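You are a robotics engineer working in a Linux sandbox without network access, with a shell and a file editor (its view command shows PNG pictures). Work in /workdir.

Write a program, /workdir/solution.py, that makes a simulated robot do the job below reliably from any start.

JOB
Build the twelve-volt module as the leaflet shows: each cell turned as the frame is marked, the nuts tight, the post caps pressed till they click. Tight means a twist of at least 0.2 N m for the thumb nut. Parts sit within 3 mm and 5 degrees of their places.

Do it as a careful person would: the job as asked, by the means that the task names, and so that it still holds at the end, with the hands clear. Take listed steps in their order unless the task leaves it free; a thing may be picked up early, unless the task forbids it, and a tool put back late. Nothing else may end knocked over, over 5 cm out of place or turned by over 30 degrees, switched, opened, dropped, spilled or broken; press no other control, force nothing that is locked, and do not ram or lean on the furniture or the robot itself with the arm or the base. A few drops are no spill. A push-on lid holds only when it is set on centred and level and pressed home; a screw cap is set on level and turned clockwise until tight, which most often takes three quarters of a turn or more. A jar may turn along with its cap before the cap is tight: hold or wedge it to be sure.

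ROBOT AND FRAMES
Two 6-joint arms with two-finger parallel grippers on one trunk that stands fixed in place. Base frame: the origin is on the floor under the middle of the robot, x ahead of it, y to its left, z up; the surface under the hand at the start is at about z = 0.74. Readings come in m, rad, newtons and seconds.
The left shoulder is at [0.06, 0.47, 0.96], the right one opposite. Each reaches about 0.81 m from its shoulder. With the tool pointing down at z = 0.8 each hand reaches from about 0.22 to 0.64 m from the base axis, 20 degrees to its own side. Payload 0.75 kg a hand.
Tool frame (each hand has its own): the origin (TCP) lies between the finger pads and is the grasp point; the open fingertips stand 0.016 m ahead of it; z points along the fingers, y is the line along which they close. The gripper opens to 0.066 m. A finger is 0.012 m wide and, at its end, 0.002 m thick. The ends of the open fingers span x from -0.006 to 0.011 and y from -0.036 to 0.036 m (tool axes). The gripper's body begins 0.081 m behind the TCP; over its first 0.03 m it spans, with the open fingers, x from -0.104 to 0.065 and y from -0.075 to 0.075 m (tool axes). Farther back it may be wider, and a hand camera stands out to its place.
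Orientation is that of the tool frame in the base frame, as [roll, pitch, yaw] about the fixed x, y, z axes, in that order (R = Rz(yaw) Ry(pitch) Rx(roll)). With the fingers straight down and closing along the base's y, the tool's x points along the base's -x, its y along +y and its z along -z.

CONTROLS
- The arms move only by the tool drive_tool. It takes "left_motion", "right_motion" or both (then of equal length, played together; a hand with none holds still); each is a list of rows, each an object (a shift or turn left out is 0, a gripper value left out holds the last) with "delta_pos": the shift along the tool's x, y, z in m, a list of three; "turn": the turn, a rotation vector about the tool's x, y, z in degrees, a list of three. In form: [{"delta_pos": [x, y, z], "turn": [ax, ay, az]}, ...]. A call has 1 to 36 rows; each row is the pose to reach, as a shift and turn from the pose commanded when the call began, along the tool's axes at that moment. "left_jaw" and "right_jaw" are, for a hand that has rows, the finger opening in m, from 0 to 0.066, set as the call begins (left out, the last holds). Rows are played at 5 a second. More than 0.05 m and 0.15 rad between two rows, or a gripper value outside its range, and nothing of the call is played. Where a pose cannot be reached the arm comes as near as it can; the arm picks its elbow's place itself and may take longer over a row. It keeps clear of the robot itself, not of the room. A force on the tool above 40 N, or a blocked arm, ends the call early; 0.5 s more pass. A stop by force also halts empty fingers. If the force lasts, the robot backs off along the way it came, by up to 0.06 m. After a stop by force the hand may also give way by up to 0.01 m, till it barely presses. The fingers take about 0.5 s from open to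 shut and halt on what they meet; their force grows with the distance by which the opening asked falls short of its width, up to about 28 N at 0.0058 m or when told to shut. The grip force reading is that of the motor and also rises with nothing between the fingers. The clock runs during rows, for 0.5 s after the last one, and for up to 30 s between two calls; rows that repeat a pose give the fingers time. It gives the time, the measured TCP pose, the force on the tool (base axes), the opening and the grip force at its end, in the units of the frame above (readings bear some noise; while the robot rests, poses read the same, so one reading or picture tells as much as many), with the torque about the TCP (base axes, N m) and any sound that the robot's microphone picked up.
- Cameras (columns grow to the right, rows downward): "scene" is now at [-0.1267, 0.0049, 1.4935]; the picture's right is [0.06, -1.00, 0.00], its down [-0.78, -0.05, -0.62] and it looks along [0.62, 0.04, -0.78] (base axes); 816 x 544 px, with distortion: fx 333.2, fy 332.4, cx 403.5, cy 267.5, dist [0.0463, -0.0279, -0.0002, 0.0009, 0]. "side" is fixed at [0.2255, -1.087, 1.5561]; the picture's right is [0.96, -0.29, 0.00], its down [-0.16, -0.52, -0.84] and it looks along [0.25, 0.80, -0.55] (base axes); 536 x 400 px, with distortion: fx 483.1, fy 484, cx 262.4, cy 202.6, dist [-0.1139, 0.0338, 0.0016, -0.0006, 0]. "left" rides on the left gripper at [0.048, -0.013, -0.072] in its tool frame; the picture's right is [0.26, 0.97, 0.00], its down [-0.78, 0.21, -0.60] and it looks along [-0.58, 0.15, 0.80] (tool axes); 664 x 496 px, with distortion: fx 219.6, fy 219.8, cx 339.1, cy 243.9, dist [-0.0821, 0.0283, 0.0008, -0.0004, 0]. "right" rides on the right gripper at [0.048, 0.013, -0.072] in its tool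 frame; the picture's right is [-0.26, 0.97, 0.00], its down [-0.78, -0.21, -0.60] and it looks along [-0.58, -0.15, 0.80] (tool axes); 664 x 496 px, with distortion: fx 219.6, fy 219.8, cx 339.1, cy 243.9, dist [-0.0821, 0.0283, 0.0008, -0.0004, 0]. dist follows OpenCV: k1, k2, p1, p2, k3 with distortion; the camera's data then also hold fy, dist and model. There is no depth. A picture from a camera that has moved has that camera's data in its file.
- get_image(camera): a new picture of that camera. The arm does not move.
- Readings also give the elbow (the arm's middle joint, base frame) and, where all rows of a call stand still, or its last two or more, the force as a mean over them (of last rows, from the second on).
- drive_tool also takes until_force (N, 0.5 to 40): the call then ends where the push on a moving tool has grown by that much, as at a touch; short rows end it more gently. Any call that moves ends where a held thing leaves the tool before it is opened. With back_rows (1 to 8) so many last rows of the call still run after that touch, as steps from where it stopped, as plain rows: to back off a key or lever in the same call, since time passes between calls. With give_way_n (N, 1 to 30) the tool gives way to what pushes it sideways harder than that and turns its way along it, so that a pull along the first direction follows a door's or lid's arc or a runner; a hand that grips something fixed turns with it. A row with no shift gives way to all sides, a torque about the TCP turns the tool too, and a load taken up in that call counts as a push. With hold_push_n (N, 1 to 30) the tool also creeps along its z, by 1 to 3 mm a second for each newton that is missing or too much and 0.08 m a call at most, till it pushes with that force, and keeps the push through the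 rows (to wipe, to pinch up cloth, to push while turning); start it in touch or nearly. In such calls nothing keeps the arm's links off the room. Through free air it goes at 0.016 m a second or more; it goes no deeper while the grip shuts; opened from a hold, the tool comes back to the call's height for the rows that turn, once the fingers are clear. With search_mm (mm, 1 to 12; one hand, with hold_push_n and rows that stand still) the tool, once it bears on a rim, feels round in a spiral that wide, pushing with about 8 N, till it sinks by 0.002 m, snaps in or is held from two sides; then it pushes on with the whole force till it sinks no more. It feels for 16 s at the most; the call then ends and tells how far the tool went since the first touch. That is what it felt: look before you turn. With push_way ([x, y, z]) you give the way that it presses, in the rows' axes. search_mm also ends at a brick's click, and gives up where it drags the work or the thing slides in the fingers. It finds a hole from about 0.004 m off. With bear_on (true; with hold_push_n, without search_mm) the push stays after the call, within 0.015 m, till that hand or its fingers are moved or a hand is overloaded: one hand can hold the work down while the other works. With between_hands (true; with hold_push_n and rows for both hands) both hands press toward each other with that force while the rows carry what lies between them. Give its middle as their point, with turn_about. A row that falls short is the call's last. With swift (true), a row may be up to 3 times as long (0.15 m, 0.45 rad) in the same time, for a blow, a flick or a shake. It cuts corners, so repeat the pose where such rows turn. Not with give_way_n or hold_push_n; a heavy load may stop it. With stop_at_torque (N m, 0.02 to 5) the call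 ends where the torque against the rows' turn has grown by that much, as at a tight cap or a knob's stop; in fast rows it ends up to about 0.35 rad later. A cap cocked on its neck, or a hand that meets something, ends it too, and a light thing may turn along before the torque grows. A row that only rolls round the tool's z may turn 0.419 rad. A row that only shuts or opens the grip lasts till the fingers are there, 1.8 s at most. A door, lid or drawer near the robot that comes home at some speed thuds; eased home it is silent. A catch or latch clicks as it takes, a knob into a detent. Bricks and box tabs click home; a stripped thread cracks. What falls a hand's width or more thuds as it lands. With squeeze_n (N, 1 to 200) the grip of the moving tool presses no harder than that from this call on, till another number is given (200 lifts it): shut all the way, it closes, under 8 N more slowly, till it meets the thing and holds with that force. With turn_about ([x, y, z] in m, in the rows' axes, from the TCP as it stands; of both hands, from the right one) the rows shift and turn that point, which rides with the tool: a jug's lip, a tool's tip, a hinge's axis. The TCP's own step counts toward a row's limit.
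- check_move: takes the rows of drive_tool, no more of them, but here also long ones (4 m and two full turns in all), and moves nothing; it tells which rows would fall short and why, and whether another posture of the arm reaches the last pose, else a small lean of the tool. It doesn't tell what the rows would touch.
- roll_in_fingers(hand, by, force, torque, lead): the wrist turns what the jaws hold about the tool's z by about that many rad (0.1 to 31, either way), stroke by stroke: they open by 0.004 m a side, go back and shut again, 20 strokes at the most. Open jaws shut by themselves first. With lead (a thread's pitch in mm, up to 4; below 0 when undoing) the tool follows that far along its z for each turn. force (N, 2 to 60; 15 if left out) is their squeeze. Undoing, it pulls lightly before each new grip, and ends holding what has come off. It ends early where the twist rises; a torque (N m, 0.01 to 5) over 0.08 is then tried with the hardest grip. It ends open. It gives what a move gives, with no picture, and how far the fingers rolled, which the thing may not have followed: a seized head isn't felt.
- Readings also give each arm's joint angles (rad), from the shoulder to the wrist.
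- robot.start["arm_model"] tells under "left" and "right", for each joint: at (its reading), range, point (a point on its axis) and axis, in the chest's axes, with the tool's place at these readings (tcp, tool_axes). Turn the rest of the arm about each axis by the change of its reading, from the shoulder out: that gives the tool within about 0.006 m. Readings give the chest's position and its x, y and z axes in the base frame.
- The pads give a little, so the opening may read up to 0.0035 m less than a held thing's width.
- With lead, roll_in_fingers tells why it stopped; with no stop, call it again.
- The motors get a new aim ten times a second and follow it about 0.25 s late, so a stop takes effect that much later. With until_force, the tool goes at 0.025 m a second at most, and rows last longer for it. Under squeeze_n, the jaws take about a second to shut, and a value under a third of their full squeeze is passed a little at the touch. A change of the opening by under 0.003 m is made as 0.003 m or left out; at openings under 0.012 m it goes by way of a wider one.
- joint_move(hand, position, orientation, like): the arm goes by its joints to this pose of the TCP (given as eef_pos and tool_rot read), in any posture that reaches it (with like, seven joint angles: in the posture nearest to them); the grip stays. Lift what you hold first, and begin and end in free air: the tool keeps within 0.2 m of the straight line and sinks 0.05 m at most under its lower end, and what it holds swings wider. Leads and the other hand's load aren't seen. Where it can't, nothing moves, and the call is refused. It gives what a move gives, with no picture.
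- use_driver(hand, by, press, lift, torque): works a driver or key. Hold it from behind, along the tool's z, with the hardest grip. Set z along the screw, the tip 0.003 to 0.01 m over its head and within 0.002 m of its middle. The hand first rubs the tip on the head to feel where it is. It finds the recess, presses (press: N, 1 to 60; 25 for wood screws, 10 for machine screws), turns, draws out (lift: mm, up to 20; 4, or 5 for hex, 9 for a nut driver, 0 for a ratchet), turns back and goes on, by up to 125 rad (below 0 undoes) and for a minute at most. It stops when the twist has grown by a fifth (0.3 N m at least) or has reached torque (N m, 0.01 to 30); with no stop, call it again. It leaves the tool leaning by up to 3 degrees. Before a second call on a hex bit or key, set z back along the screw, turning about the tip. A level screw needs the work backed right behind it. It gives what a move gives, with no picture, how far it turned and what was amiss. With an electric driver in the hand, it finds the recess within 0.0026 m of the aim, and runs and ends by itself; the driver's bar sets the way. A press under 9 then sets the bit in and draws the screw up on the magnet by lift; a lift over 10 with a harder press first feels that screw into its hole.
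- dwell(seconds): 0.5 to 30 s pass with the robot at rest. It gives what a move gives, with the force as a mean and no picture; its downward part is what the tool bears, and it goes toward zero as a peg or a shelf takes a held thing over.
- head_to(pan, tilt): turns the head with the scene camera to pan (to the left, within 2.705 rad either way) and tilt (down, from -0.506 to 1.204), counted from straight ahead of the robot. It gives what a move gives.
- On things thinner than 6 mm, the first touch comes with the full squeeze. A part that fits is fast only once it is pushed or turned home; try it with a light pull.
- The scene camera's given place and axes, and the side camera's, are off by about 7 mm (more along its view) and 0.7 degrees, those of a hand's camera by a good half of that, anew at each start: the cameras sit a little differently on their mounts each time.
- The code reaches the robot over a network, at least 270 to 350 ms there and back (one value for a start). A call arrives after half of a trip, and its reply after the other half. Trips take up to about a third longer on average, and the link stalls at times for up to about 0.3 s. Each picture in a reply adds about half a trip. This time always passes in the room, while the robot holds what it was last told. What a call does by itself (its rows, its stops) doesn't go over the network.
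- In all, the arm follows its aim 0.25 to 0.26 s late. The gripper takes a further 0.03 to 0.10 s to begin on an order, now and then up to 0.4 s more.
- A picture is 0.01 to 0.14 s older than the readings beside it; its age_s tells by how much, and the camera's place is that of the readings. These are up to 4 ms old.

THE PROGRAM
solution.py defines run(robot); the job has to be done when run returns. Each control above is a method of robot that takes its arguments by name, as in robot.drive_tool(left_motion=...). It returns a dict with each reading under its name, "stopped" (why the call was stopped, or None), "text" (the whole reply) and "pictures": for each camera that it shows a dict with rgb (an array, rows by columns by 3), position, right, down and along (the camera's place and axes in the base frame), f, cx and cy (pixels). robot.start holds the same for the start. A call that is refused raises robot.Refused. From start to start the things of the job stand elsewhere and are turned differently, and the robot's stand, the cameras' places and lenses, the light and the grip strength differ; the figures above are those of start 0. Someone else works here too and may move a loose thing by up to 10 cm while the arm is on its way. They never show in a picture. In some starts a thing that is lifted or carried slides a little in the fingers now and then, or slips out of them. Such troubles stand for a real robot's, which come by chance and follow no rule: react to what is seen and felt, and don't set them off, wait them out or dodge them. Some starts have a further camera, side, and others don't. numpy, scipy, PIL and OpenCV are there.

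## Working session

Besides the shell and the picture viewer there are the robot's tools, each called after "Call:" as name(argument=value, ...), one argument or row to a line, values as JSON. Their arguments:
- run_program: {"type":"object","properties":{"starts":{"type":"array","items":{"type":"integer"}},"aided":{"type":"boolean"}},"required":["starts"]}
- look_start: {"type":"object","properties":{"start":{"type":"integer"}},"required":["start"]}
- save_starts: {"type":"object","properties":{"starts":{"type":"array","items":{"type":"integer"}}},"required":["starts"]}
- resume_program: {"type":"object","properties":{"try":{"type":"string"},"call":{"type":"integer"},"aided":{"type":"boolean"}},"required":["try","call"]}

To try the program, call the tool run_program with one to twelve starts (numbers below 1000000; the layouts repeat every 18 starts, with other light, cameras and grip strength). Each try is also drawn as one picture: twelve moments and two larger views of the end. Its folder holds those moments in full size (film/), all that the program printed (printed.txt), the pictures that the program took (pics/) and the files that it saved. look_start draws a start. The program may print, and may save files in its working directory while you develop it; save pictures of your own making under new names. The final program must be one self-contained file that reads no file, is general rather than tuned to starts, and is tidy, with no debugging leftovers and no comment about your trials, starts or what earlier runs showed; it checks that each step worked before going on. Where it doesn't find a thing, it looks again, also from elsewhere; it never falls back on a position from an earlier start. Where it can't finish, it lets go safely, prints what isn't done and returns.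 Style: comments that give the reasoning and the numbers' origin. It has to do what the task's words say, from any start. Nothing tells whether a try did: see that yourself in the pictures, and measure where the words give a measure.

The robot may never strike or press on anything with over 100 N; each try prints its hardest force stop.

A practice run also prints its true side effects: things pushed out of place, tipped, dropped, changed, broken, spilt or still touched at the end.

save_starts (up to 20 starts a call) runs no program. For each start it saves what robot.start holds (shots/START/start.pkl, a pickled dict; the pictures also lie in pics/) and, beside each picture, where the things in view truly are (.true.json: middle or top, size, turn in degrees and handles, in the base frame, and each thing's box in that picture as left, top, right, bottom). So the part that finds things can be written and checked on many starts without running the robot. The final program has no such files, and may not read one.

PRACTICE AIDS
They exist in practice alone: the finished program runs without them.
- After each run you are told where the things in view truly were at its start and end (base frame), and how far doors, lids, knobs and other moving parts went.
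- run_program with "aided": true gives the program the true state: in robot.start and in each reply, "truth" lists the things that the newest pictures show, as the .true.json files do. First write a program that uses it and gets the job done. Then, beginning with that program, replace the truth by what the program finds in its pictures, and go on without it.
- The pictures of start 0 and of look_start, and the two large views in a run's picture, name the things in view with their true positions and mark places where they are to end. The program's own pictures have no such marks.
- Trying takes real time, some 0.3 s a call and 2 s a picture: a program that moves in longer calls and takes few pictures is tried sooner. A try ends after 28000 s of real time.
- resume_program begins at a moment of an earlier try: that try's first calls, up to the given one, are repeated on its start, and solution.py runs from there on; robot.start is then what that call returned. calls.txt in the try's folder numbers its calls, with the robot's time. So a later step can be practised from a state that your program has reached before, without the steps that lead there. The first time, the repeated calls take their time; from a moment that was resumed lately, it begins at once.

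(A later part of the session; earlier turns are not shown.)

```bash
cd /workdir; wc -l src/*; cat src/a_geometry.py src/b_shapes.py
```

```text
   104 src/a_geometry.py
   366 src/b_shapes.py
   208 src/c_view.py
   113 src/d_search.py
   268 src/e_arm.py
   317 src/f_bench.py
   352 src/g_handling.py
   392 src/h_job.py
  2120 total
import copy
import functools
import itertools

import cv2
import numpy as np
from scipy import ndimage
from scipy.spatial import ConvexHull
from scipy.spatial.transform import Rotation

MM = 1e-3
DEG = np.pi / 180
TABLE = 0.74                # height of the bench, as the task gives it


class Setback(Exception):
    """A step did not go as it should; the caller may look again and retry."""


class Moved(Setback):
    """A thing was seen, but not where the plan had it."""


# ------------------------------------------------------------------ poses (4 x 4 matrices)

def pose(R=np.eye(3), p=(0, 0, 0)):
    T = np.eye(4)
    T[:3, :3], T[:3, 3] = R, p
    return T


def inv(T):
    return pose(T[:3, :3].T, -T[:3, :3].T @ T[:3, 3])


def apply(T, points):
    return np.asarray(points, float) @ T[:3, :3].T + T[:3, 3]


def rot(vector):
    return Rotation.from_rotvec(vector).as_matrix()


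def rotvec(R):
    return Rotation.from_matrix(R).as_rotvec()


def rot_y(a):
    c, s = np.cos(a), np.sin(a)
    return np.array([[c, 0, s], [0, 1, 0], [-s, 0, c]])


def rot_z(a):
    c, s = np.cos(a), np.sin(a)
    return np.array([[c, -s, 0], [s, c, 0], [0, 0, 1]])


def upright(x, y, z, yaw=0.0):
    return pose(rot_z(yaw), (x, y, z))


@functools.lru_cache(maxsize=None)
def tipped(tilt):
    """The turn from upright to a tilt, which is given as a rotation vector in degrees."""
    return rot(np.array(tilt) * DEG)


def shifted(T, d):
    return pose(T[:3, :3], T[:3, 3] + d)


def yaw_of(T):
    return np.arctan2(T[1, 0] - T[0, 1], T[0, 0] + T[1, 1])


def tilt_of(T):
    return np.arccos(np.clip(T[2, 2], -1, 1))


def wrap(a, period=2 * np.pi):
    return (a + period / 2) % period - period / 2


def nudged(T, d):
    """T shifted by d[:3] and turned by d[3:] about its own origin, both along the outer axes."""
    return pose(rot(d[3:]) @ T[:3, :3], T[:3, 3] + d[:3])


def difference(A, B):
    """The six numbers d for which nudged(B, d) is A."""
    return np.r_[A[:3, 3] - B[:3, 3], rotvec(A[:3, :3] @ B[:3, :3].T)]


def norm(v):
    return np.sqrt(np.square(v).sum(-1))


def polyline(stops, step):
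    """Points at most step apart on the straight legs from stop to stop."""
    stops = np.array(stops)
    legs = [np.linspace(a, b, int(norm(b - a) / step) + 2)[1:] for a, b in zip(stops, stops[1:])]
    return np.concatenate([stops[:1]] + legs)


# ------------------------------------------------------------------ the parts' shapes and colours

# RGB of a level face and of an upright face under the bench's light. The fits use only the
# direction of the step between two of them, so brightness and colour cast may differ.
COLOURS = {
    'mat': ((92, 158, 126), (70, 124, 98)),
    'blue': ((60, 125, 200), (36, 80, 135)),
    'lid': ((178, 177, 177), (130, 130, 132)),
    'red': ((205, 72, 60), (100, 38, 36)),
    'black': ((66, 66, 68), (32, 34, 35)),
    'pad': ((180, 178, 178), (100, 96, 96)),
    'steel': ((135, 137, 138), (110, 112, 116)),
    'brass': ((135, 110, 55), (100, 68, 30)),
    'plate': ((154, 154, 157), (56, 62, 62)),
    'cream': ((232, 230, 226), (134, 132, 117)),
    'yellow': ((216, 188, 80), (180, 156, 66)),
    'label': ((238, 239, 238), (160, 166, 178)),
    'copper': ((175, 112, 70), (100, 68, 36)),
    'sleeve': ((236, 152, 86), (125, 66, 28)),
    'knob': ((120, 121, 126), (68, 68, 70)),
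    'bore': ((22, 22, 22), (22, 22, 22)),
    'tray': ((232, 230, 228), (180, 178, 176)),
    'finger': ((42, 44, 44), (42, 44, 44)),
}
MATERIAL = {name: k for k, name in enumerate(COLOURS)}


def opponent(rgb):
    """Brightness, red - green and blue - yellow."""
    mix = np.float32([[1 / 3, .8, -.4], [1 / 3, -.8, -.4], [1 / 3, 0, .8]])
    return np.asarray(rgb, np.float32) @ mix


PALETTE = opponent(list(COLOURS.values()))

# The tilts in which a part can come to rest. A fallen cell may also lie propped on something.
UPRIGHT, SIDE, BACK = (0, 0, 0), (0, 90, 0), (0, 180, 0)
TOPPLED = tuple((side * angle, 0, 0) for angle in (90, 70, 50, 30) for side in (1, -1))


def edge_points(corners, spacing):
    """Points along the edges and the faces' diagonals of the convex body with these corners."""
    pairs = {pair for face in ConvexHull(corners).simplices for pair in itertools.combinations(sorted(face), 2)}
    return np.concatenate([np.linspace(corners[a], corners[b], int(norm(corners[a] - corners[b]) / spacing) + 2)
                           for a, b in sorted(pairs)])


class Shape:
    """A part as tapered boxes and cones along its own z, with points on its visible edges.

    Sizes are given in mm. The origin is the middle of the face that the part stands on.
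    """

    def __init__(self, spacing, key=None, period=2 * np.pi, falls=(), core=None):
        """key: a material and a point of it by which the part is spotted; period: of its yaw;
        falls: the tilts in which it may lie instead; core: the key that shows in all of those."""
        self.spacing, self.key, self.period, self.falls, self.core = spacing * MM, key, period, falls, core
        self.boxes, self.cones, self.flanks = [], [], []
        self.points, self.tangents = np.zeros((0, 3)), np.zeros((0, 3))
        self.usual = None       # how many of the points count for an upright part, if not all
        self.low, self.high = np.full(3, np.inf), np.full(3, -np.inf)
        self.blocks = np.zeros((0, 2, 3))

    def line(self, a, b):
        n = int(max(1, round(norm(b - a) / self.spacing)))
        self.points = np.r_[self.points, a + np.outer((np.arange(n) + .5) / n, b - a)]
        self.tangents = np.r_[self.tangents, np.tile((b - a) / norm(b - a), (n, 1))]

    def circle(self, centre, r):
        n = int(max(10, 2 * np.pi * r / self.spacing))
        a = np.arange(n) * 2 * np.pi / n
        self.points = np.r_[self.points, centre + r * np.c_[np.cos(a), np.sin(a), 0 * a]]
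        self.tangents = np.r_[self.tangents, np.c_[-np.sin(a), np.cos(a), 0 * a]]

    def begin_underside(self):
        """The edges that are added from here on count only for a part that is tipped."""
        self.usual = len(self.points)

    def grow(self, low, high):
        self.blocks = np.r_[self.blocks, [[low, high]]]
        self.low, self.high = np.minimum(self.low, low), np.maximum(self.high, high)

    def box(self, material, centre, half, z, taper=0.0, edges='t', holes=()):
        """taper: how much the half sizes shrink to the top; edges: top, bottom, upright."""
        c, h, z, taper = (np.array(v, float) * MM for v in (centre, half, z, taper))
        slope = taper / (z[1] - z[0])
        normals = np.array([[1, 0, slope], [-1, 0, slope], [0, 1, slope], [0, -1, slope],
                            [0, 0, 1], [0, 0, -1]], float)
        offsets = np.r_[np.array([c[0], -c[0], c[1], -c[1]]) + np.repeat(h, 2) + slope * z[0],
                        z[1], -z[0]]
        holes = np.reshape(holes, (-1, 3)) * MM
        self.boxes.append((normals, offsets, MATERIAL[material], holes))
        signs = np.array([[1, 1], [-1, 1], [-1, -1], [1, -1]])
        foot = np.c_[c + signs * h, np.full(4, z[0])]
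        top = np.c_[c + signs * (h - taper), np.full(4, z[1])]
        for k in range(4):
            for kind, a, b in (('t', top[k - 1], top[k]), ('b', foot[k - 1], foot[k]),
                               ('u', foot[k], top[k])):
                if kind in edges:
                    self.line(a, b)
        for x, y, r in holes:
            self.circle(np.array([x, y, z[1]]), r)
        self.grow(np.r_[c - h, z[0]], np.r_[c + h, z[1]])

    def hull(self, material, corners):
        faces = ConvexHull(corners).equations
        self.boxes.append((faces[:, :3], -faces[:, 3], MATERIAL[material], ()))
        self.grow(corners.min(0), corners.max(0))

    def cone(self, material, centre, radii, z, edges='tu'):
        """edges: top, bottom, upright flanks, and the far half of the top alone."""
        c, r, z = (np.array(v, float) * MM for v in (centre, np.resize(radii, 2), z))
        self.cones.append((c, r, z, MATERIAL[material]))
        for kind, k in (('b', 0), ('t', 1)):
            if kind in edges:
                self.circle(np.r_[c, z[k]], r[k])
        if 'u' in edges:
            self.flanks.append((c, r[0], z, 'f' in edges))
        self.grow(np.r_[c - r.max(), z[0]], np.r_[c + r.max(), z[1]])

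    def gap(self, points, enough):
        """The least distance from these points to the part (below 0 inside), up to enough."""
        points = points[((points > self.low - enough) & (points < self.high + enough)).all(1)]
        out = np.maximum(self.blocks[:, 0] - points[:, None], points[:, None] - self.blocks[:, 1])
        return (norm(np.maximum(out, 0)) + np.minimum(out.max(2), 0)).min(initial=enough)

    def laid(self, tilt, place=(0, 0, 0), yaw=0.0):
        """The pose in which it lies in this tilt on a floor, with its origin over this place of it."""
        R = rot_z(yaw) @ tipped(tilt)
        return pose(R, np.array(place) - [0, 0, (self.cage @ R[2]).min()])

    def outline(self, eye, up):
        """Edge points and their directions, with the cylinders' flanks as seen from eye."""
        some = slice(self.usual if up[2] > 0.7 else None)
        points, tangents = [self.points[some]], [self.tangents[some]]
        for c, r, z, far_rim in self.flanks:
            away = eye[:2] - c
            if far_rim:
                a = np.arctan2(away[1], away[0]) + np.linspace(90, 270, int(np.pi * r / self.spacing)) * DEG
                points.append(np.c_[c + r * np.c_[np.cos(a), np.sin(a)], np.full(len(a), z[1])])
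                tangents.append(np.c_[-np.sin(a), np.cos(a), 0 * a])
            if norm(away) > 1.2 * r:
                n = int(max(2, (z[1] - z[0]) / self.spacing))
                heights = z[0] + (np.arange(n) + .5) / n * (z[1] - z[0])
                for side in (-1, 1):
                    a = np.arctan2(away[1], away[0]) + side * np.arccos(r / norm(away))
                    xy = c + r * np.array([np.cos(a), np.sin(a)])
                    points.append(np.c_[np.tile(xy, (n, 1)), heights])
                    tangents.append(np.tile([0., 0., 1.], (n, 1)))
        return np.concatenate(points), np.concatenate(tangents)

    def cast(self, eye, rays, up):
        """For each unit ray from eye: distance to the part, material, and the normal's part along up."""
        reach = np.full(len(rays), np.inf)
        material, level = np.zeros(len(rays), int), np.ones(len(rays))
        middle = (self.low + self.high) / 2 - eye
        along = rays @ middle
        near = np.flatnonzero(middle @ middle - along * np.abs(along)
                              < norm(self.high - self.low) ** 2 / 4)
        d = rays[near].T + 1e-12

        def enter(t, hit, what, upward):
            hit = hit & (t > 0) & (t < reach[near])
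            k = near[hit]
            reach[k], material[k], level[k] = t[hit], what, upward[hit]

        for normals, offsets, what, holes in self.boxes:
            rate = normals @ d
            t = (offsets - normals @ eye)[:, None] / rate
            t_in = np.where(rate < 0, t, -np.inf)
            face, first = t_in.argmax(0), t_in.max(0)
            hit = first < np.where(rate > 0, t, np.inf).min(0)
            for x, y, r in holes:
                hit &= np.hypot(eye[0] + first * d[0] - x, eye[1] + first * d[1] - y) > r
            enter(first, hit, what, (normals @ up / norm(normals))[face])
        for c, r, z, what in self.cones:
            o, slope = eye[:2] - c, (r[1] - r[0]) / (z[1] - z[0])
            r_eye = r[0] + slope * (eye[2] - z[0])
            a = d[0] ** 2 + d[1] ** 2 - (slope * d[2]) ** 2
            b = o @ d[:2] - r_eye * slope * d[2]
            disc = b * b - a * (o @ o - r_eye ** 2)
            t = (-b - np.sqrt(np.maximum(disc, 0))) / a
            height = eye[2] + t * d[2]
            outward = up[:2] @ (o[:, None] + t * d[:2]) / r.mean()
            enter(t, (disc > 0) & (height > z[0]) & (height < z[1]), what,
                  (outward - slope * up[2]) / np.hypot(1, slope))
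            for k in (0, 1):
                t = (z[k] - eye[2]) / d[2]
                enter(t, np.hypot(o[0] + t * d[0], o[1] + t * d[1]) < r[k], what,
                      np.full(len(t), (2 * k - 1) * up[2]))
        return reach, material, level

    def crown(self):
        """The part with its upper edges alone. From the hand, a held cell's sides are seen so
        nearly edge on that their lower edges would be matched with whatever lies beyond."""
        crown, upper = copy.copy(self), self.points[:, 2] > min(70 * MM, self.high[2] - 30 * MM)
        crown.points, crown.tangents = self.points[upper], self.tangents[upper]
        return crown

    def radius(self):
        return norm(self.cage).max()

    def cage(self):
        """Points 8 mm apart on the edges of the box round the part."""
        return edge_points(np.array(list(itertools.product(*zip(self.low, self.high)))), 8 * MM)

    @functools.lru_cache(maxsize=None)
    def patches(self, azimuth, elevation):
        """(points, weight, material) well inside each colour seen from there; None: round it."""
        axes = rot_z(azimuth * DEG) @ rot_y((90 - elevation) * DEG)
        middle, half = (self.low + self.high) / 2, norm(self.high - self.low) / 2 + 8 * MM
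        ticks = np.arange(-half, half, self.spacing / 2)
        grid = middle + ticks[:, None, None] * axes[:, 0] + ticks[:, None] * axes[:, 1]
        eye = middle + 2 * axes[:, 2]
        rays = ((grid - eye) / norm(grid - eye)[..., None]).reshape(-1, 3)
        reach, material, _ = self.cast(eye, rays, axes[:, 2])
        labels = np.where(np.isfinite(reach), material, -1).reshape(grid.shape[:2])
        gap, nearest = ndimage.distance_transform_edt(labels < 0, return_indices=True)
        points = eye + rays * reach.reshape(labels.shape)[tuple(nearest)].reshape(-1, 1)
        regions = {what: ndimage.binary_erosion(labels == what) for what in set(material)}
        regions[None] = np.abs(gap * self.spacing / 2 - 5 * MM) <= self.spacing / 3
        groups = []
        for what, region in regions.items():
            k = np.flatnonzero(region)
            if len(k) >= 6:
                some = k[np.random.default_rng(0).permutation(len(k))[:int(8 + len(k) ** .5)]]
                groups.append((points[some], len(k) ** 0.3, what))
        return groups


# The sizes below are the parts' own, in mm, by triangulation from close views.
PITCH = 46 * MM             # from slot to slot, and between a link's holes
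SLOT_X = 7.45 * MM          # the slots' middle lies this far behind the plate's
FLOOR = 8 * MM              # the plate's thickness
WALL_TOP = 45 * MM
STUD_X = 32 * MM            # from a cell's middle to either terminal
LID_TOP, PAD_TOP, STUD_TOP, POST_TOP = 80.6 * MM, 85.8 * MM, 99.5 * MM, 107 * MM


def frame_shape():
    """x runs along the slots, away from the marked strip; y to the left, towards slot 1."""
    s = Shape(spacing=6, key=('yellow', (-61.6, 0, 8)))
    s.box('plate', (0, 0), (72.5, 114.5), (0, 8))
    s.box('yellow', (-61.3, 0), (9.45, 90), (8, 8.1))
    for k, y in enumerate((69, 23, -23, -69)):
        s.box('black' if k % 2 else 'red', (-61.05, y), (1.85, 7.5), (8.1, 8.2))
        if k % 2 == 0:
            s.box('red', (-61.05, y), (7.5, 1.85), (8.1, 8.2))
        s.box('plate', (7.45, y), (50.6, 17.3), (8, 8.1))
    for side in (-1, 1):
        s.box('cream', (7.45 + 52.1 * side, 0), (1.5, 89.5), (8, 41), edges='')
        s.box('cream', (7.45 + 53.75 * side, 0), (1.8, 91.9), (41, 43.45))
        s.box('cream', (7.45, 87.8 * side), (50.6, 1.5), (8, 41), edges='')
        s.box('cream', (7.45, 89.6 * side), (51.9, 2.3), (41, 43.45))
    for y in (-46, 0, 46):
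        s.box('cream', (7.45, y), (50.6, 5.7), (8, 41), edges='')
        s.box('cream', (7.45, y), (50.6, 4.45), (41, 43.55))
    return s


def cell_shape(post=None):
    """x runs from the black terminal to the red one; post names the end that has a post."""
    s = Shape(spacing=4, key=('red', (20, 0, 81.8)), falls=TOPPLED, core=('blue', (0, 0, 22)))
    # A block of 100 x 34 x 80.5 with all edges chamfered.
    ring = np.array([(50, 14.4), (47.3, 17.1), (-47.3, 17.1), (-50, 14.4)])
    ring = np.r_[ring, -ring]
    s.hull('blue', MM * np.array([(*p, z) for p in ring for z in (2.7, 77.8)]
                                 + list(itertools.product((-47.3, 47.3), (-14.4, 14.4), (0, 80.5)))))
    for p, q in zip(ring, np.roll(ring, 1, 0)):
        s.line(MM * np.r_[p, 2.7], MM * np.r_[p, 77.8])
        for z in (2.7, 77.8):
            s.line(MM * np.r_[p, z], MM * np.r_[q, z])
    s.box('label', (0, 0), (35, 17.15), (43.6, 70.2), edges='')
    s.box('lid', (0, 0), (48, 15), (80.5, 80.7), edges='')
    for colour, x in (('red', 32), ('black', -32)):
        s.box(colour, (x, 0), (15.5, 14.6), (80.7, 82))
        s.box('pad', (x, 0), (9, 9), (82, 85.8))
        if colour == post:
            s.cone('brass', (x, 0), 7, (85.8, 105), edges='u')
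            s.cone('brass', (x, 0), (7, 5), (105, 106.9), edges='')
            s.cone(colour, (x, 0), 5, (106.9, 107), edges='t')
        else:
            s.cone('steel', (x, 0), 2.75, (85.8, 99.2), edges='uf')
    s.begin_underside()
    s.box('label', (0, 0), (35, 17.15), (43.6, 70.2), edges='tbu')
    s.box('blue', (0, 0), (47.3, 14.4), (0, 1), edges='b')
    return s


def link_shape():
    """y runs from hole to hole."""
    s = Shape(spacing=2.5, key=('sleeve', (0, 0, 14)), period=np.pi, falls=(SIDE, BACK), core=('sleeve', (-8, 0, 12)))
    for side in (-1, 1):
        s.box('copper', (0, 20.5 * side), (9, 12.5), (0, 1.5), holes=[(0, 23 * side, 3.75)])
        s.box('sleeve', (0, 6.3 * side), (9.6, 1.7), (0, 11), edges='')
    s.box('sleeve', (0, 0), (9.6, 8), (11, 13.2))
    s.begin_underside()
    for side in (-1, 1):
        s.box('copper', (0, 20.5 * side), (9, 12.5), (0, 0.1), edges='b', holes=[(0, 23 * side, 3.75)])
        s.box('sleeve', (0, 6.3 * side), (9.6, 1.7), (0, 11), edges='bu')
    return s


def nut_shape():
    s = Shape(spacing=2, key=('knob', (-7, 0, 18)), period=0, falls=(SIDE, BACK), core=('knob', (-10, 0, 10)))
    s.cone('brass', (0, 0), 7, (0, 6.8), edges='')
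    # The shading on its rounded rim changes with the light; only the outline is to be trusted.
    s.cone('knob', (0, 0), 12.15, (6.8, 17.2), edges='buf')
    s.cone('knob', (0, 0), (11, 9.5), (17.2, 18), edges='')
    s.cone('bore', (0, 0), 3.05, (18, 18.05), edges='t')
    s.begin_underside()
    s.circle(np.zeros(3), 7 * MM)
    s.cone('bore', (0, 0), 3.05, (-0.01, 0), edges='b')
    return s


def tray_shape():
    s = Shape(spacing=8, key=('tray', (0, 0, 4)), period=np.pi)
    s.box('tray', (0, 0), (63.5, 85.5), (0, 4), edges='')
    for side in (-1, 1):
        s.box('tray', (62 * side, 0), (1.5, 85.5), (4, 10))
        s.box('tray', (0, 84 * side), (63.5, 1.5), (4, 10))
    return s


def cap_shape(colour):
    s = Shape(spacing=2, key=(colour, (0, 0, 26)), period=0, falls=(SIDE, BACK), core=(colour, (-9, 0, 4)))
    s.cone(colour, (0, 0), 11, (0, 22.8), edges='bu')
    s.cone(colour, (0, 0), (11, 9.2), (22.8, 26), edges='tb')
    s.begin_underside()
    s.cone('bore', (0, 0), 7.5, (-0.01, 0), edges='b')
    return s


# The finger on the tool's +y side with the jaws shut, as three convex pieces: the wedge, the
# round lobe under the camera and the root. Fitted to its outline in the hand cameras' pictures.
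FINGER = [MM * np.array(corners, float) for corners in (
    [(8.35, 0, 16), (-1.45, 0, 16.8), (8.35, 2.1, 16), (-1.45, 2.1, 16.8), (21.35, 6.8, -50),
     (21.35, 31.1, -50), (-26.25, 6.9, -50), (-18.25, 31.1, -50), (-25.15, 7.4, -57.4),
     (-1.15, 7.4, -57.4)],
    [(16.75 + 10.3 * np.cos(a), y, -49 + 10.3 * np.sin(a))
     for a in np.arange(12) * 30 * DEG for y in (7.5, 26.6)],
    list(itertools.product((-19.25, 18.55), (7.8, 27.2), (-57.5, -85))))]


def finger_shape(side):
    s, wedge = Shape(spacing=1.5), FINGER[0] * [1, side, 1]
    s.hull('finger', wedge)
    # Only the front half of the long edges, which the lobe never hides.
    for a, b, share in ((0, 1, 1), (2, 3, 1), (1, 6, .7), (2, 5, .55), (0, 4, .55)):
        s.line(wedge[a], wedge[a] + share * (wedge[b] - wedge[a]))
    return s


SHAPES = {
    'finger -': finger_shape(-1), 'finger +': finger_shape(1),
    'frame': frame_shape(), 'link': link_shape(), 'nut': nut_shape(), 'tray': tray_shape(),
    'cell': cell_shape(), 'red-post cell': cell_shape('red'),
    'black-post cell': cell_shape('black'),
    'red cap': cap_shape('red'), 'black cap': cap_shape('black'),
}
```

```bash
cd /workdir; cat src/c_view.py src/d_search.py
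```

```text
# ------------------------------------------------------------------ pictures

class View:
    """One picture, with the pose of its camera in whatever frame the caller works in."""

    def __init__(self, picture, camera=None):
        self.rgb = np.asarray(picture['rgb'])
        self.size = np.array(self.rgb.shape[1::-1])
        self.focal = np.array([picture['f'], picture.get('fy', picture['f'])])
        self.centre = np.array([picture['cx'], picture['cy']])
        self.dist = np.array(picture.get('dist', np.zeros(5)), float)
        self.camera = told_pose(picture) if camera is None else camera
        self.colour = cv2.GaussianBlur(opponent(self.rgb), (0, 0), 0.6)
        self.hidden = np.zeros(self.rgb.shape[:2], np.uint8)
        self.codes = None

    @property
    def eye(self):
        return self.camera[:3, 3]

    def distort(self, xy):
        k1, k2, p1, p2, k3 = self.dist
        x, y = xy[..., 0], xy[..., 1]
        r = x * x + y * y
        g = 1 + r * (k1 + r * (k2 + r * k3))
        return np.stack([x * g + 2 * p1 * x * y + p2 * (r + 2 * x * x),
                         y * g + p1 * (r + 2 * y * y) + 2 * p2 * x * y], -1)

    def project(self, points):
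        c = apply(inv(self.camera), points)
        xy = c[..., :2] / np.maximum(c[..., 2:], 1e-4)
        # The lens model holds only within the picture; farther out it goes on straight.
        excess = np.maximum(norm(xy)[..., None] / 2.2, 1)
        return self.distort(xy / excess) * np.minimum(excess, 20) * self.focal + self.centre

    def rays(self, uv):
        want = (np.asarray(uv, float) - self.centre) / self.focal
        xy = want.copy()
        for _ in range(10):
            xy += 0.8 * (want - self.distort(xy))
        d = np.concatenate([xy, np.ones_like(xy[..., :1])], -1) @ self.camera[:3, :3].T
        return d / norm(d)[..., None]

    def on_plane(self, uv, z):
        d = self.rays(uv)
        return self.eye + d * ((z - self.eye[2]) / d[..., 2])[..., None]

    def shows(self, uv):
        """Which of these pixels lie in the picture and beside the fingers."""
        k = np.clip(np.round(uv), 0, self.size - 1).astype(int)
        inside = ((uv > 2) & (uv < self.size - 3)).all(-1)
        return inside & (self.hidden[k[..., 1], k[..., 0]] == 0)

    def hide_fingers(self, tool, width, margin=2):
        """Marks the pixels that the fingers cover, with a margin in pixels."""
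        self.hidden[:] = 0
        for side, corners in itertools.product((-1, 1), FINGER):
            c = apply(inv(self.camera) @ tool, (corners + [0, width / 2, 0]) * [1, side, 1])
            c[:, 2] = np.maximum(c[:, 2], 2 * MM)
            rim = c[ConvexHull(c[:, :2] / c[:, 2:]).vertices]
            rim = np.linspace(rim, np.roll(rim, -1, 0), 12, axis=1).reshape(-1, 3)
            uv = self.project(apply(self.camera, rim))
            cv2.fillPoly(self.hidden, [np.int32(np.round(uv))], 1)
        self.hidden = cv2.dilate(self.hidden, np.ones((2 * margin + 1,) * 2, np.uint8))

    def sample(self, uv):
        uv = np.float32(uv)
        return cv2.remap(self.colour, uv[..., 0], uv[..., 1], cv2.INTER_LINEAR,
                         borderMode=cv2.BORDER_REPLICATE)


def told_pose(picture):
    axes = np.c_[picture['right'], picture['down'], picture['along']]
    return pose(Rotation.from_matrix(axes).as_matrix(), picture['position'])


def cast(bodies, eye, rays, floor='mat'):
    """Nearest hit among (shape, pose) pairs: distance, material, expected colour and index."""
    reach, which = np.full(len(rays), np.inf), np.full(len(rays), -1)
    material, level = np.full(len(rays), MATERIAL[floor]), np.ones(len(rays))
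    for k, (shape, T) in enumerate(bodies):
        t, m, z = shape.cast(apply(inv(T), eye), rays @ T[:3, :3], T[2, :3])
        hit = t < reach
        reach[hit], material[hit], level[hit], which[hit] = t[hit], m[hit], z[hit], k
    level = np.where(level > 0.55, level, 0)[:, None]     # a steep face is lit like an upright one
    return reach, material, PALETTE[material, 0] * level + PALETTE[material, 1] * (1 - level), which


class Fit:
    """A fitted pose with its 6 x 6 covariance, and how well the picture bears it out."""

    def __init__(self, T, covariance=np.eye(6), support=0.0, count=0):
        self.T, self.covariance, self.support, self.count = T, covariance, support, count


HALF_PROFILE = 4            # pixels to either side of an edge that are compared


def edge_profiles(view, own, others, floor):
    """The visible edge points of the bodies own, and the colour steps expected across each."""
    points, tangents = [], []
    for shape, T in own:
        p, t = shape.outline(apply(inv(T), view.eye), T[2, :3])
        points.append(apply(T, p))
        tangents.append(t @ T[:3, :3].T)
    points, tangents = np.concatenate(points), np.concatenate(tangents)
    uv = view.project(points)
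    run = view.project(points + MM * tangents) - uv
    across = run[:, ::-1] * [1, -1] / (norm(run)[:, None] + 1e-9)
    distance = norm(points - view.eye)
    # An edge that is seen nearly end on keeps fewer of its points.
    share = norm(run) / (MM * view.focal[0] / distance)
    keep = 1.4 * share > np.arange(1, len(uv) + 1) * 0.618 % 1
    keep &= view.shows(uv + 3 * across) & view.shows(uv - 3 * across)
    first = cast(own + others, view.eye, (points - view.eye) / distance[:, None])[0]
    keep &= first > distance - 0.8 * MM
    points, uv, across = points[keep], uv[keep], across[keep]
    steps = np.arange(-HALF_PROFILE, HALF_PROFILE) + .5
    rays = view.rays(uv[:, None] + steps[:, None] * across[:, None]).reshape(-1, 3)
    colour = cast(own + others, view.eye, rays, floor)[2].reshape(len(uv), len(steps), 3)
    keep = norm(colour[:, HALF_PROFILE] - colour[:, HALF_PROFILE - 1]) > 18
    # Shadow and glare change how bright one side is against the other, so three ratios are tried.
    light = np.array([1, 1 / 1.5, 1.5])[:, None, None, None] ** np.sign(steps)[:, None]
    # Spread each step as the lens does, and trust the edge itself more than its neighbours.
    k = np.arange(1 - HALF_PROFILE, HALF_PROFILE)
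    spread = np.exp(-.5 * (k[:, None] - k) ** 2) * np.exp(-.5 * (k / 2.5) ** 2)
    slopes = spread @ np.diff(light * colour[keep], axis=2)
    slopes /= np.sqrt((slopes ** 2).sum((2, 3), keepdims=True))
    return points[keep], uv[keep], across[keep], slopes


def edge_matches(view, uv, across, slopes, span):
    """For each edge point, strength and likeness of the picture's step at shifts up to span."""
    steps = np.arange(-HALF_PROFILE - span, HALF_PROFILE + span) + .5
    seen = np.diff(view.sample(uv[:, None] + steps[:, None] * across[:, None]), axis=1)
    windows = np.lib.stride_tricks.sliding_window_view(seen, slopes.shape[2], axis=1)
    strength = np.einsum('nsck,hnkc,h->hns', windows, slopes, [1, .85, .85]).max(0)
    # The 6 is the level of the cameras' grain: fainter steps count for little.
    likeness = strength / np.sqrt((windows ** 2).sum((2, 3)) + 6 ** 2)
    free = view.shows(uv[:, None] + np.arange(-span, span + 1)[:, None] * across[:, None])
    return strength, np.where(free, likeness, 0)


def jostle(view, T, parts, radius, swing, others=(), floor='mat'):
    """The pose on a grid of shifts and turns round T whose edges the picture shows best."""
    own = [(shape, T @ local) for shape, local in parts]
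    points, _, across, slopes = edge_profiles(view, own, list(others), floor)
    if len(points) < 8:
        return T
    some = slice(0, None, len(points) // 120 + 1)
    arm, across, step = points[some] - T[:3, 3], across[some], slopes[0, some, HALF_PROFILE - 1]
    pixel = norm(points - view.eye).mean() / view.focal[0]
    fine = max(pixel, radius / 7)
    ticks = fine * np.arange(-int(radius / fine), int(radius / fine) + 1)
    shifts = np.array([(x, y, 0) for x in ticks for y in ticks])
    turns = np.linspace(-swing, swing, 2 * int(swing * norm(arm[:, :2]).max() / fine) + 1)
    turns, half = turns - turns.mean(), max(1.2, 0.8 * fine / pixel) * across
    scores = []
    for turn in turns:
        uv = view.project(T[:3, 3] + shifts[:, None] + arm @ rot_z(turn).T)
        seen = view.sample(uv + half) - view.sample(uv - half)
        likeness = (seen * step).sum(2) / norm(step) / np.hypot(norm(seen), 20)
        scores.append((np.clip(likeness, 0, 1) ** 2 * view.shows(uv)).sum(1))
    turn, shift = np.unravel_index(np.argmax(scores), np.shape(scores))
    return nudged(T, np.r_[shifts[shift], 0, 0, turns[turn]])


def refine(view, T, parts, spread, others=(), floor='mat', spans=(6, 3, 2), prior=None):
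    """Fits the pose T of parts [(shape, pose on T)] to the edges in the picture.

    spread holds the standard deviations of the prior pose (T unless given), in the order of
    difference(), or is its covariance. others are bodies that hide them or lie behind them.
    """
    prior = T if prior is None else prior
    spread = np.asarray(spread, float)
    belief = np.linalg.inv(spread) if spread.ndim == 2 else np.diag(spread ** -2)
    fit = Fit(T, np.linalg.inv(belief))
    for span in spans:
        own = [(shape, T @ local) for shape, local in parts]
        points, uv, across, slopes = edge_profiles(view, own, list(others), floor)
        if len(points) < 8:
            return Fit(T, np.linalg.inv(belief))
        strength, likeness = edge_matches(view, uv, across, slopes, span + 1)
        # Every peak along the search line is a candidate for the edge.
        before, here, after = strength[:, :-2], strength[:, 1:-1], strength[:, 2:]
        merit = np.where((here >= before) & (here > after), np.clip(likeness[:, 1:-1], 0, 1) ** 3, 0)
        curve = np.minimum(before - 2 * here + after, -1e-6)
        places = np.arange(-span, span + 1) + np.clip((before - after) / (2 * curve), -.5, .5)
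        arm = points - T[:3, 3]
        moves = [np.tile(a, (len(arm), 1)) for a in np.eye(3)] + [np.cross(a, arm) for a in np.eye(3)]
        J = np.stack([((view.project(points + 1e-5 * m) - uv) * across).sum(1) for m in moves], 1) / 1e-5
        off, step = difference(T, prior), np.zeros(6)
        # Neighbouring points share their errors, so all together count as some 40 of 0.5 px.
        worth = min(1, 40 / len(points)) / 0.5 ** 2
        for width in np.geomspace(max(span / 1.5, 1), max(span / 5, .7), 6):
            share = merit * np.exp(-.5 * ((places - (J @ step)[:, None]) / width) ** 2)
            total = share.sum(1)
            weight = total / (total + 0.08)
            aim = (share * places).sum(1) / (total + 1e-9)
            known = worth * (J.T * weight) @ J + belief
            step = np.linalg.solve(known, worth * (J.T * weight) @ aim - belief @ off)
        T = nudged(T, step)
        close = (merit * (np.abs(places - (J @ step)[:, None]) < 1.3)).max(1) > 0.5 ** 3
        fit = Fit(T, np.linalg.inv(known), close.mean(), len(points))
        fit.debug = (uv + across * (J @ step)[:, None], close, uv + across * aim[:, None], points, across, weight)
    return fit


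# ------------------------------------------------------------------ spotting parts by colour

def tones(rgb):
    """Log brightness and two shares of colour, which shadows leave nearly alone."""
    o = opponent(rgb)
    level = o[..., :1] + 15
    return np.concatenate([np.log(level), o[..., 1:] / level], -1)


def colour_table():
    """For each material and each colour (5 bits a channel): how well they agree, 0 to 1."""
    seen = tones(np.indices((32, 32, 32)).reshape(3, -1).T * 8 + 4)
    table = []
    for top, side in tones(list(COLOURS.values())):
        shade = np.clip(seen[:, 0], min(top[0], side[0]), max(top[0], side[0]))
        hue = (top[1:] + side[1:]) / 2
        strength = norm(hue)
        off = seen[:, 1:] - hue
        # Blur and glare wash a colour out, so its strength varies more than its hue.
        along = off @ hue / max(strength, 1e-6)
        miss = (((seen[:, 0] - shade) / .25) ** 2 + (along / (.09 + .25 * strength)) ** 2
                + ((off ** 2).sum(1) - along ** 2) / (.09 + .08 * strength) ** 2)
        table.append(np.exp(-.5 * miss))
    return np.float32(table)


AGREEMENT = colour_table()


def colour_codes(view):
    """Each pixel's place in AGREEMENT, after the mat has set brightness and colour cast."""
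    if view.codes is None:
        sparse = view.rgb[::5, ::5].reshape(-1, 3)
        _, red, blue = tones(sparse).T
        mat = sparse[(red < -.2) & (red > -.8) & (np.abs(blue) < .2)]
        gain = (85, 148, 118) / np.median(mat, 0) if len(mat) > 200 else 1
        level = np.minimum(view.rgb * np.float32(gain / 8), 31).astype(np.int32)
        view.codes = level[..., 0] << 10 | level[..., 1] << 5 | level[..., 2]
    return view.codes


def resemblance(view, shape, R, places, floor='mat'):
    """For each place: how well the colours there agree with the part, turned by R, 0 to 1.

    The floor's colour is expected round the part, unless floor is None.
    """
    codes, scores = colour_codes(view), np.zeros(len(places))
    x, y, z = ((view.eye - places) @ R - (shape.low + shape.high) / 2).T
    aspects = np.c_[np.round(np.arctan2(y, x) / DEG / 20) * 20,
                    np.round(np.arctan2(z, np.hypot(x, y)) / DEG / 15) * 15]
    for aspect in np.unique(aspects, axis=0):
        these = (aspects == aspect).all(1)
        total = weights = 0
        for points, weight, what in shape.patches(*aspect):
            if what is None and floor is None:
                continue
            uv = view.project(places[these, None] + points @ R.T)
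            k = np.clip(np.round(uv), 0, view.size - 1).astype(int)
            agree = AGREEMENT[MATERIAL[floor] if what is None else what, codes[k[..., 1], k[..., 0]]]
            # A point that can't be seen counts neither for the part nor much against it. The
            # mean is geometric, so that every colour has to be there, the small ones too.
            total += weight * np.log(np.where(view.shows(uv), agree, 0.3).mean(1) + 0.02)
            weights += weight
        scores[these] = np.exp(total / weights) - 0.02
    return scores


def spot(view, shape, near, radius, yaw=0.0, swing=np.pi, count=3, floor='mat', area=None, tilt=UPRIGHT):
    """The likeliest (score, pose) of the part within radius of near, on a floor as high as that."""
    name, point = shape.key if tilt == UPRIGHT else shape.core
    rest, point = shape.laid(tilt), np.array(point) * MM
    v, u = np.nonzero((AGREEMENT[MATERIAL[name], colour_codes(view)] > 0.3) & (view.hidden == 0))
    seeds = view.on_plane(np.c_[u, v], near[2] + apply(rest, point)[2])
    seeds = seeds[norm(seeds[:, :2] - near[:2]) < radius + norm(apply(rest, point)[:2])]
    if area is not None:
        seeds = seeds[depth_in(area, seeds) > 0]
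    # A toppled cell's blue face gives so many seeds that they are thinned out more.
    spacing = shape.spacing * (3 if tilt in TOPPLED else 1)
    seeds = seeds[np.unique(np.round(seeds[:, :2] / (0.7 * spacing)), axis=0, return_index=True)[1]]
    step = max(6 * DEG, 2 * spacing / (shape.high - shape.low).max())
    reach = int(min(swing, shape.period / 2 if tilt in (UPRIGHT, BACK) else np.pi) / step + 0.5)
    found = []
    for angle in yaw + step * np.arange(-reach, reach + 1):
        R = rot_z(angle) @ rest[:3, :3]
        places = seeds - R @ point
        places = places[norm(places[:, :2] - near[:2]) < radius]
        found.append(np.c_[resemblance(view, shape, R, places, floor), places, np.full(len(places), angle)])
    found, best = np.concatenate(found), []
    while len(found) and len(best) < count:
        score, *place, angle = found[found[:, 0].argmax()]
        best.append((score, pose(rot_z(angle) @ rest[:3, :3], place)))
        found = found[norm(found[:, 1:3] - place[:2]) > 0.8 * (shape.high - shape.low)[:2].min()]
    return best


def mat_area(view):
    """The bench's mat as a convex polygon: rows of outward normal and offset."""
    green = np.uint8(AGREEMENT[MATERIAL['mat'], colour_codes(view)] > 0.3)
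    labels, _ = ndimage.label(cv2.morphologyEx(green, cv2.MORPH_OPEN, np.ones((3, 3), np.uint8)))
    v, u = np.nonzero(labels)
    points = view.on_plane(np.c_[u, v], TABLE)[:, :2]
    # The neighbours' benches have mats too: ours fills the view in front of the robot.
    ahead = norm(points - (0.5, 0)) < 0.3
    if ahead.sum() < 500:
        raise Setback('the bench is not in view')
    ours = labels[v, u] == np.bincount(labels[v, u][ahead]).argmax()
    return ConvexHull(points[ours & (norm(points) < 1.2)]).equations


def depth_in(area, points):
    return -(points[..., :2] @ area[:, :2].T + area[:, 2]).max(-1)
```

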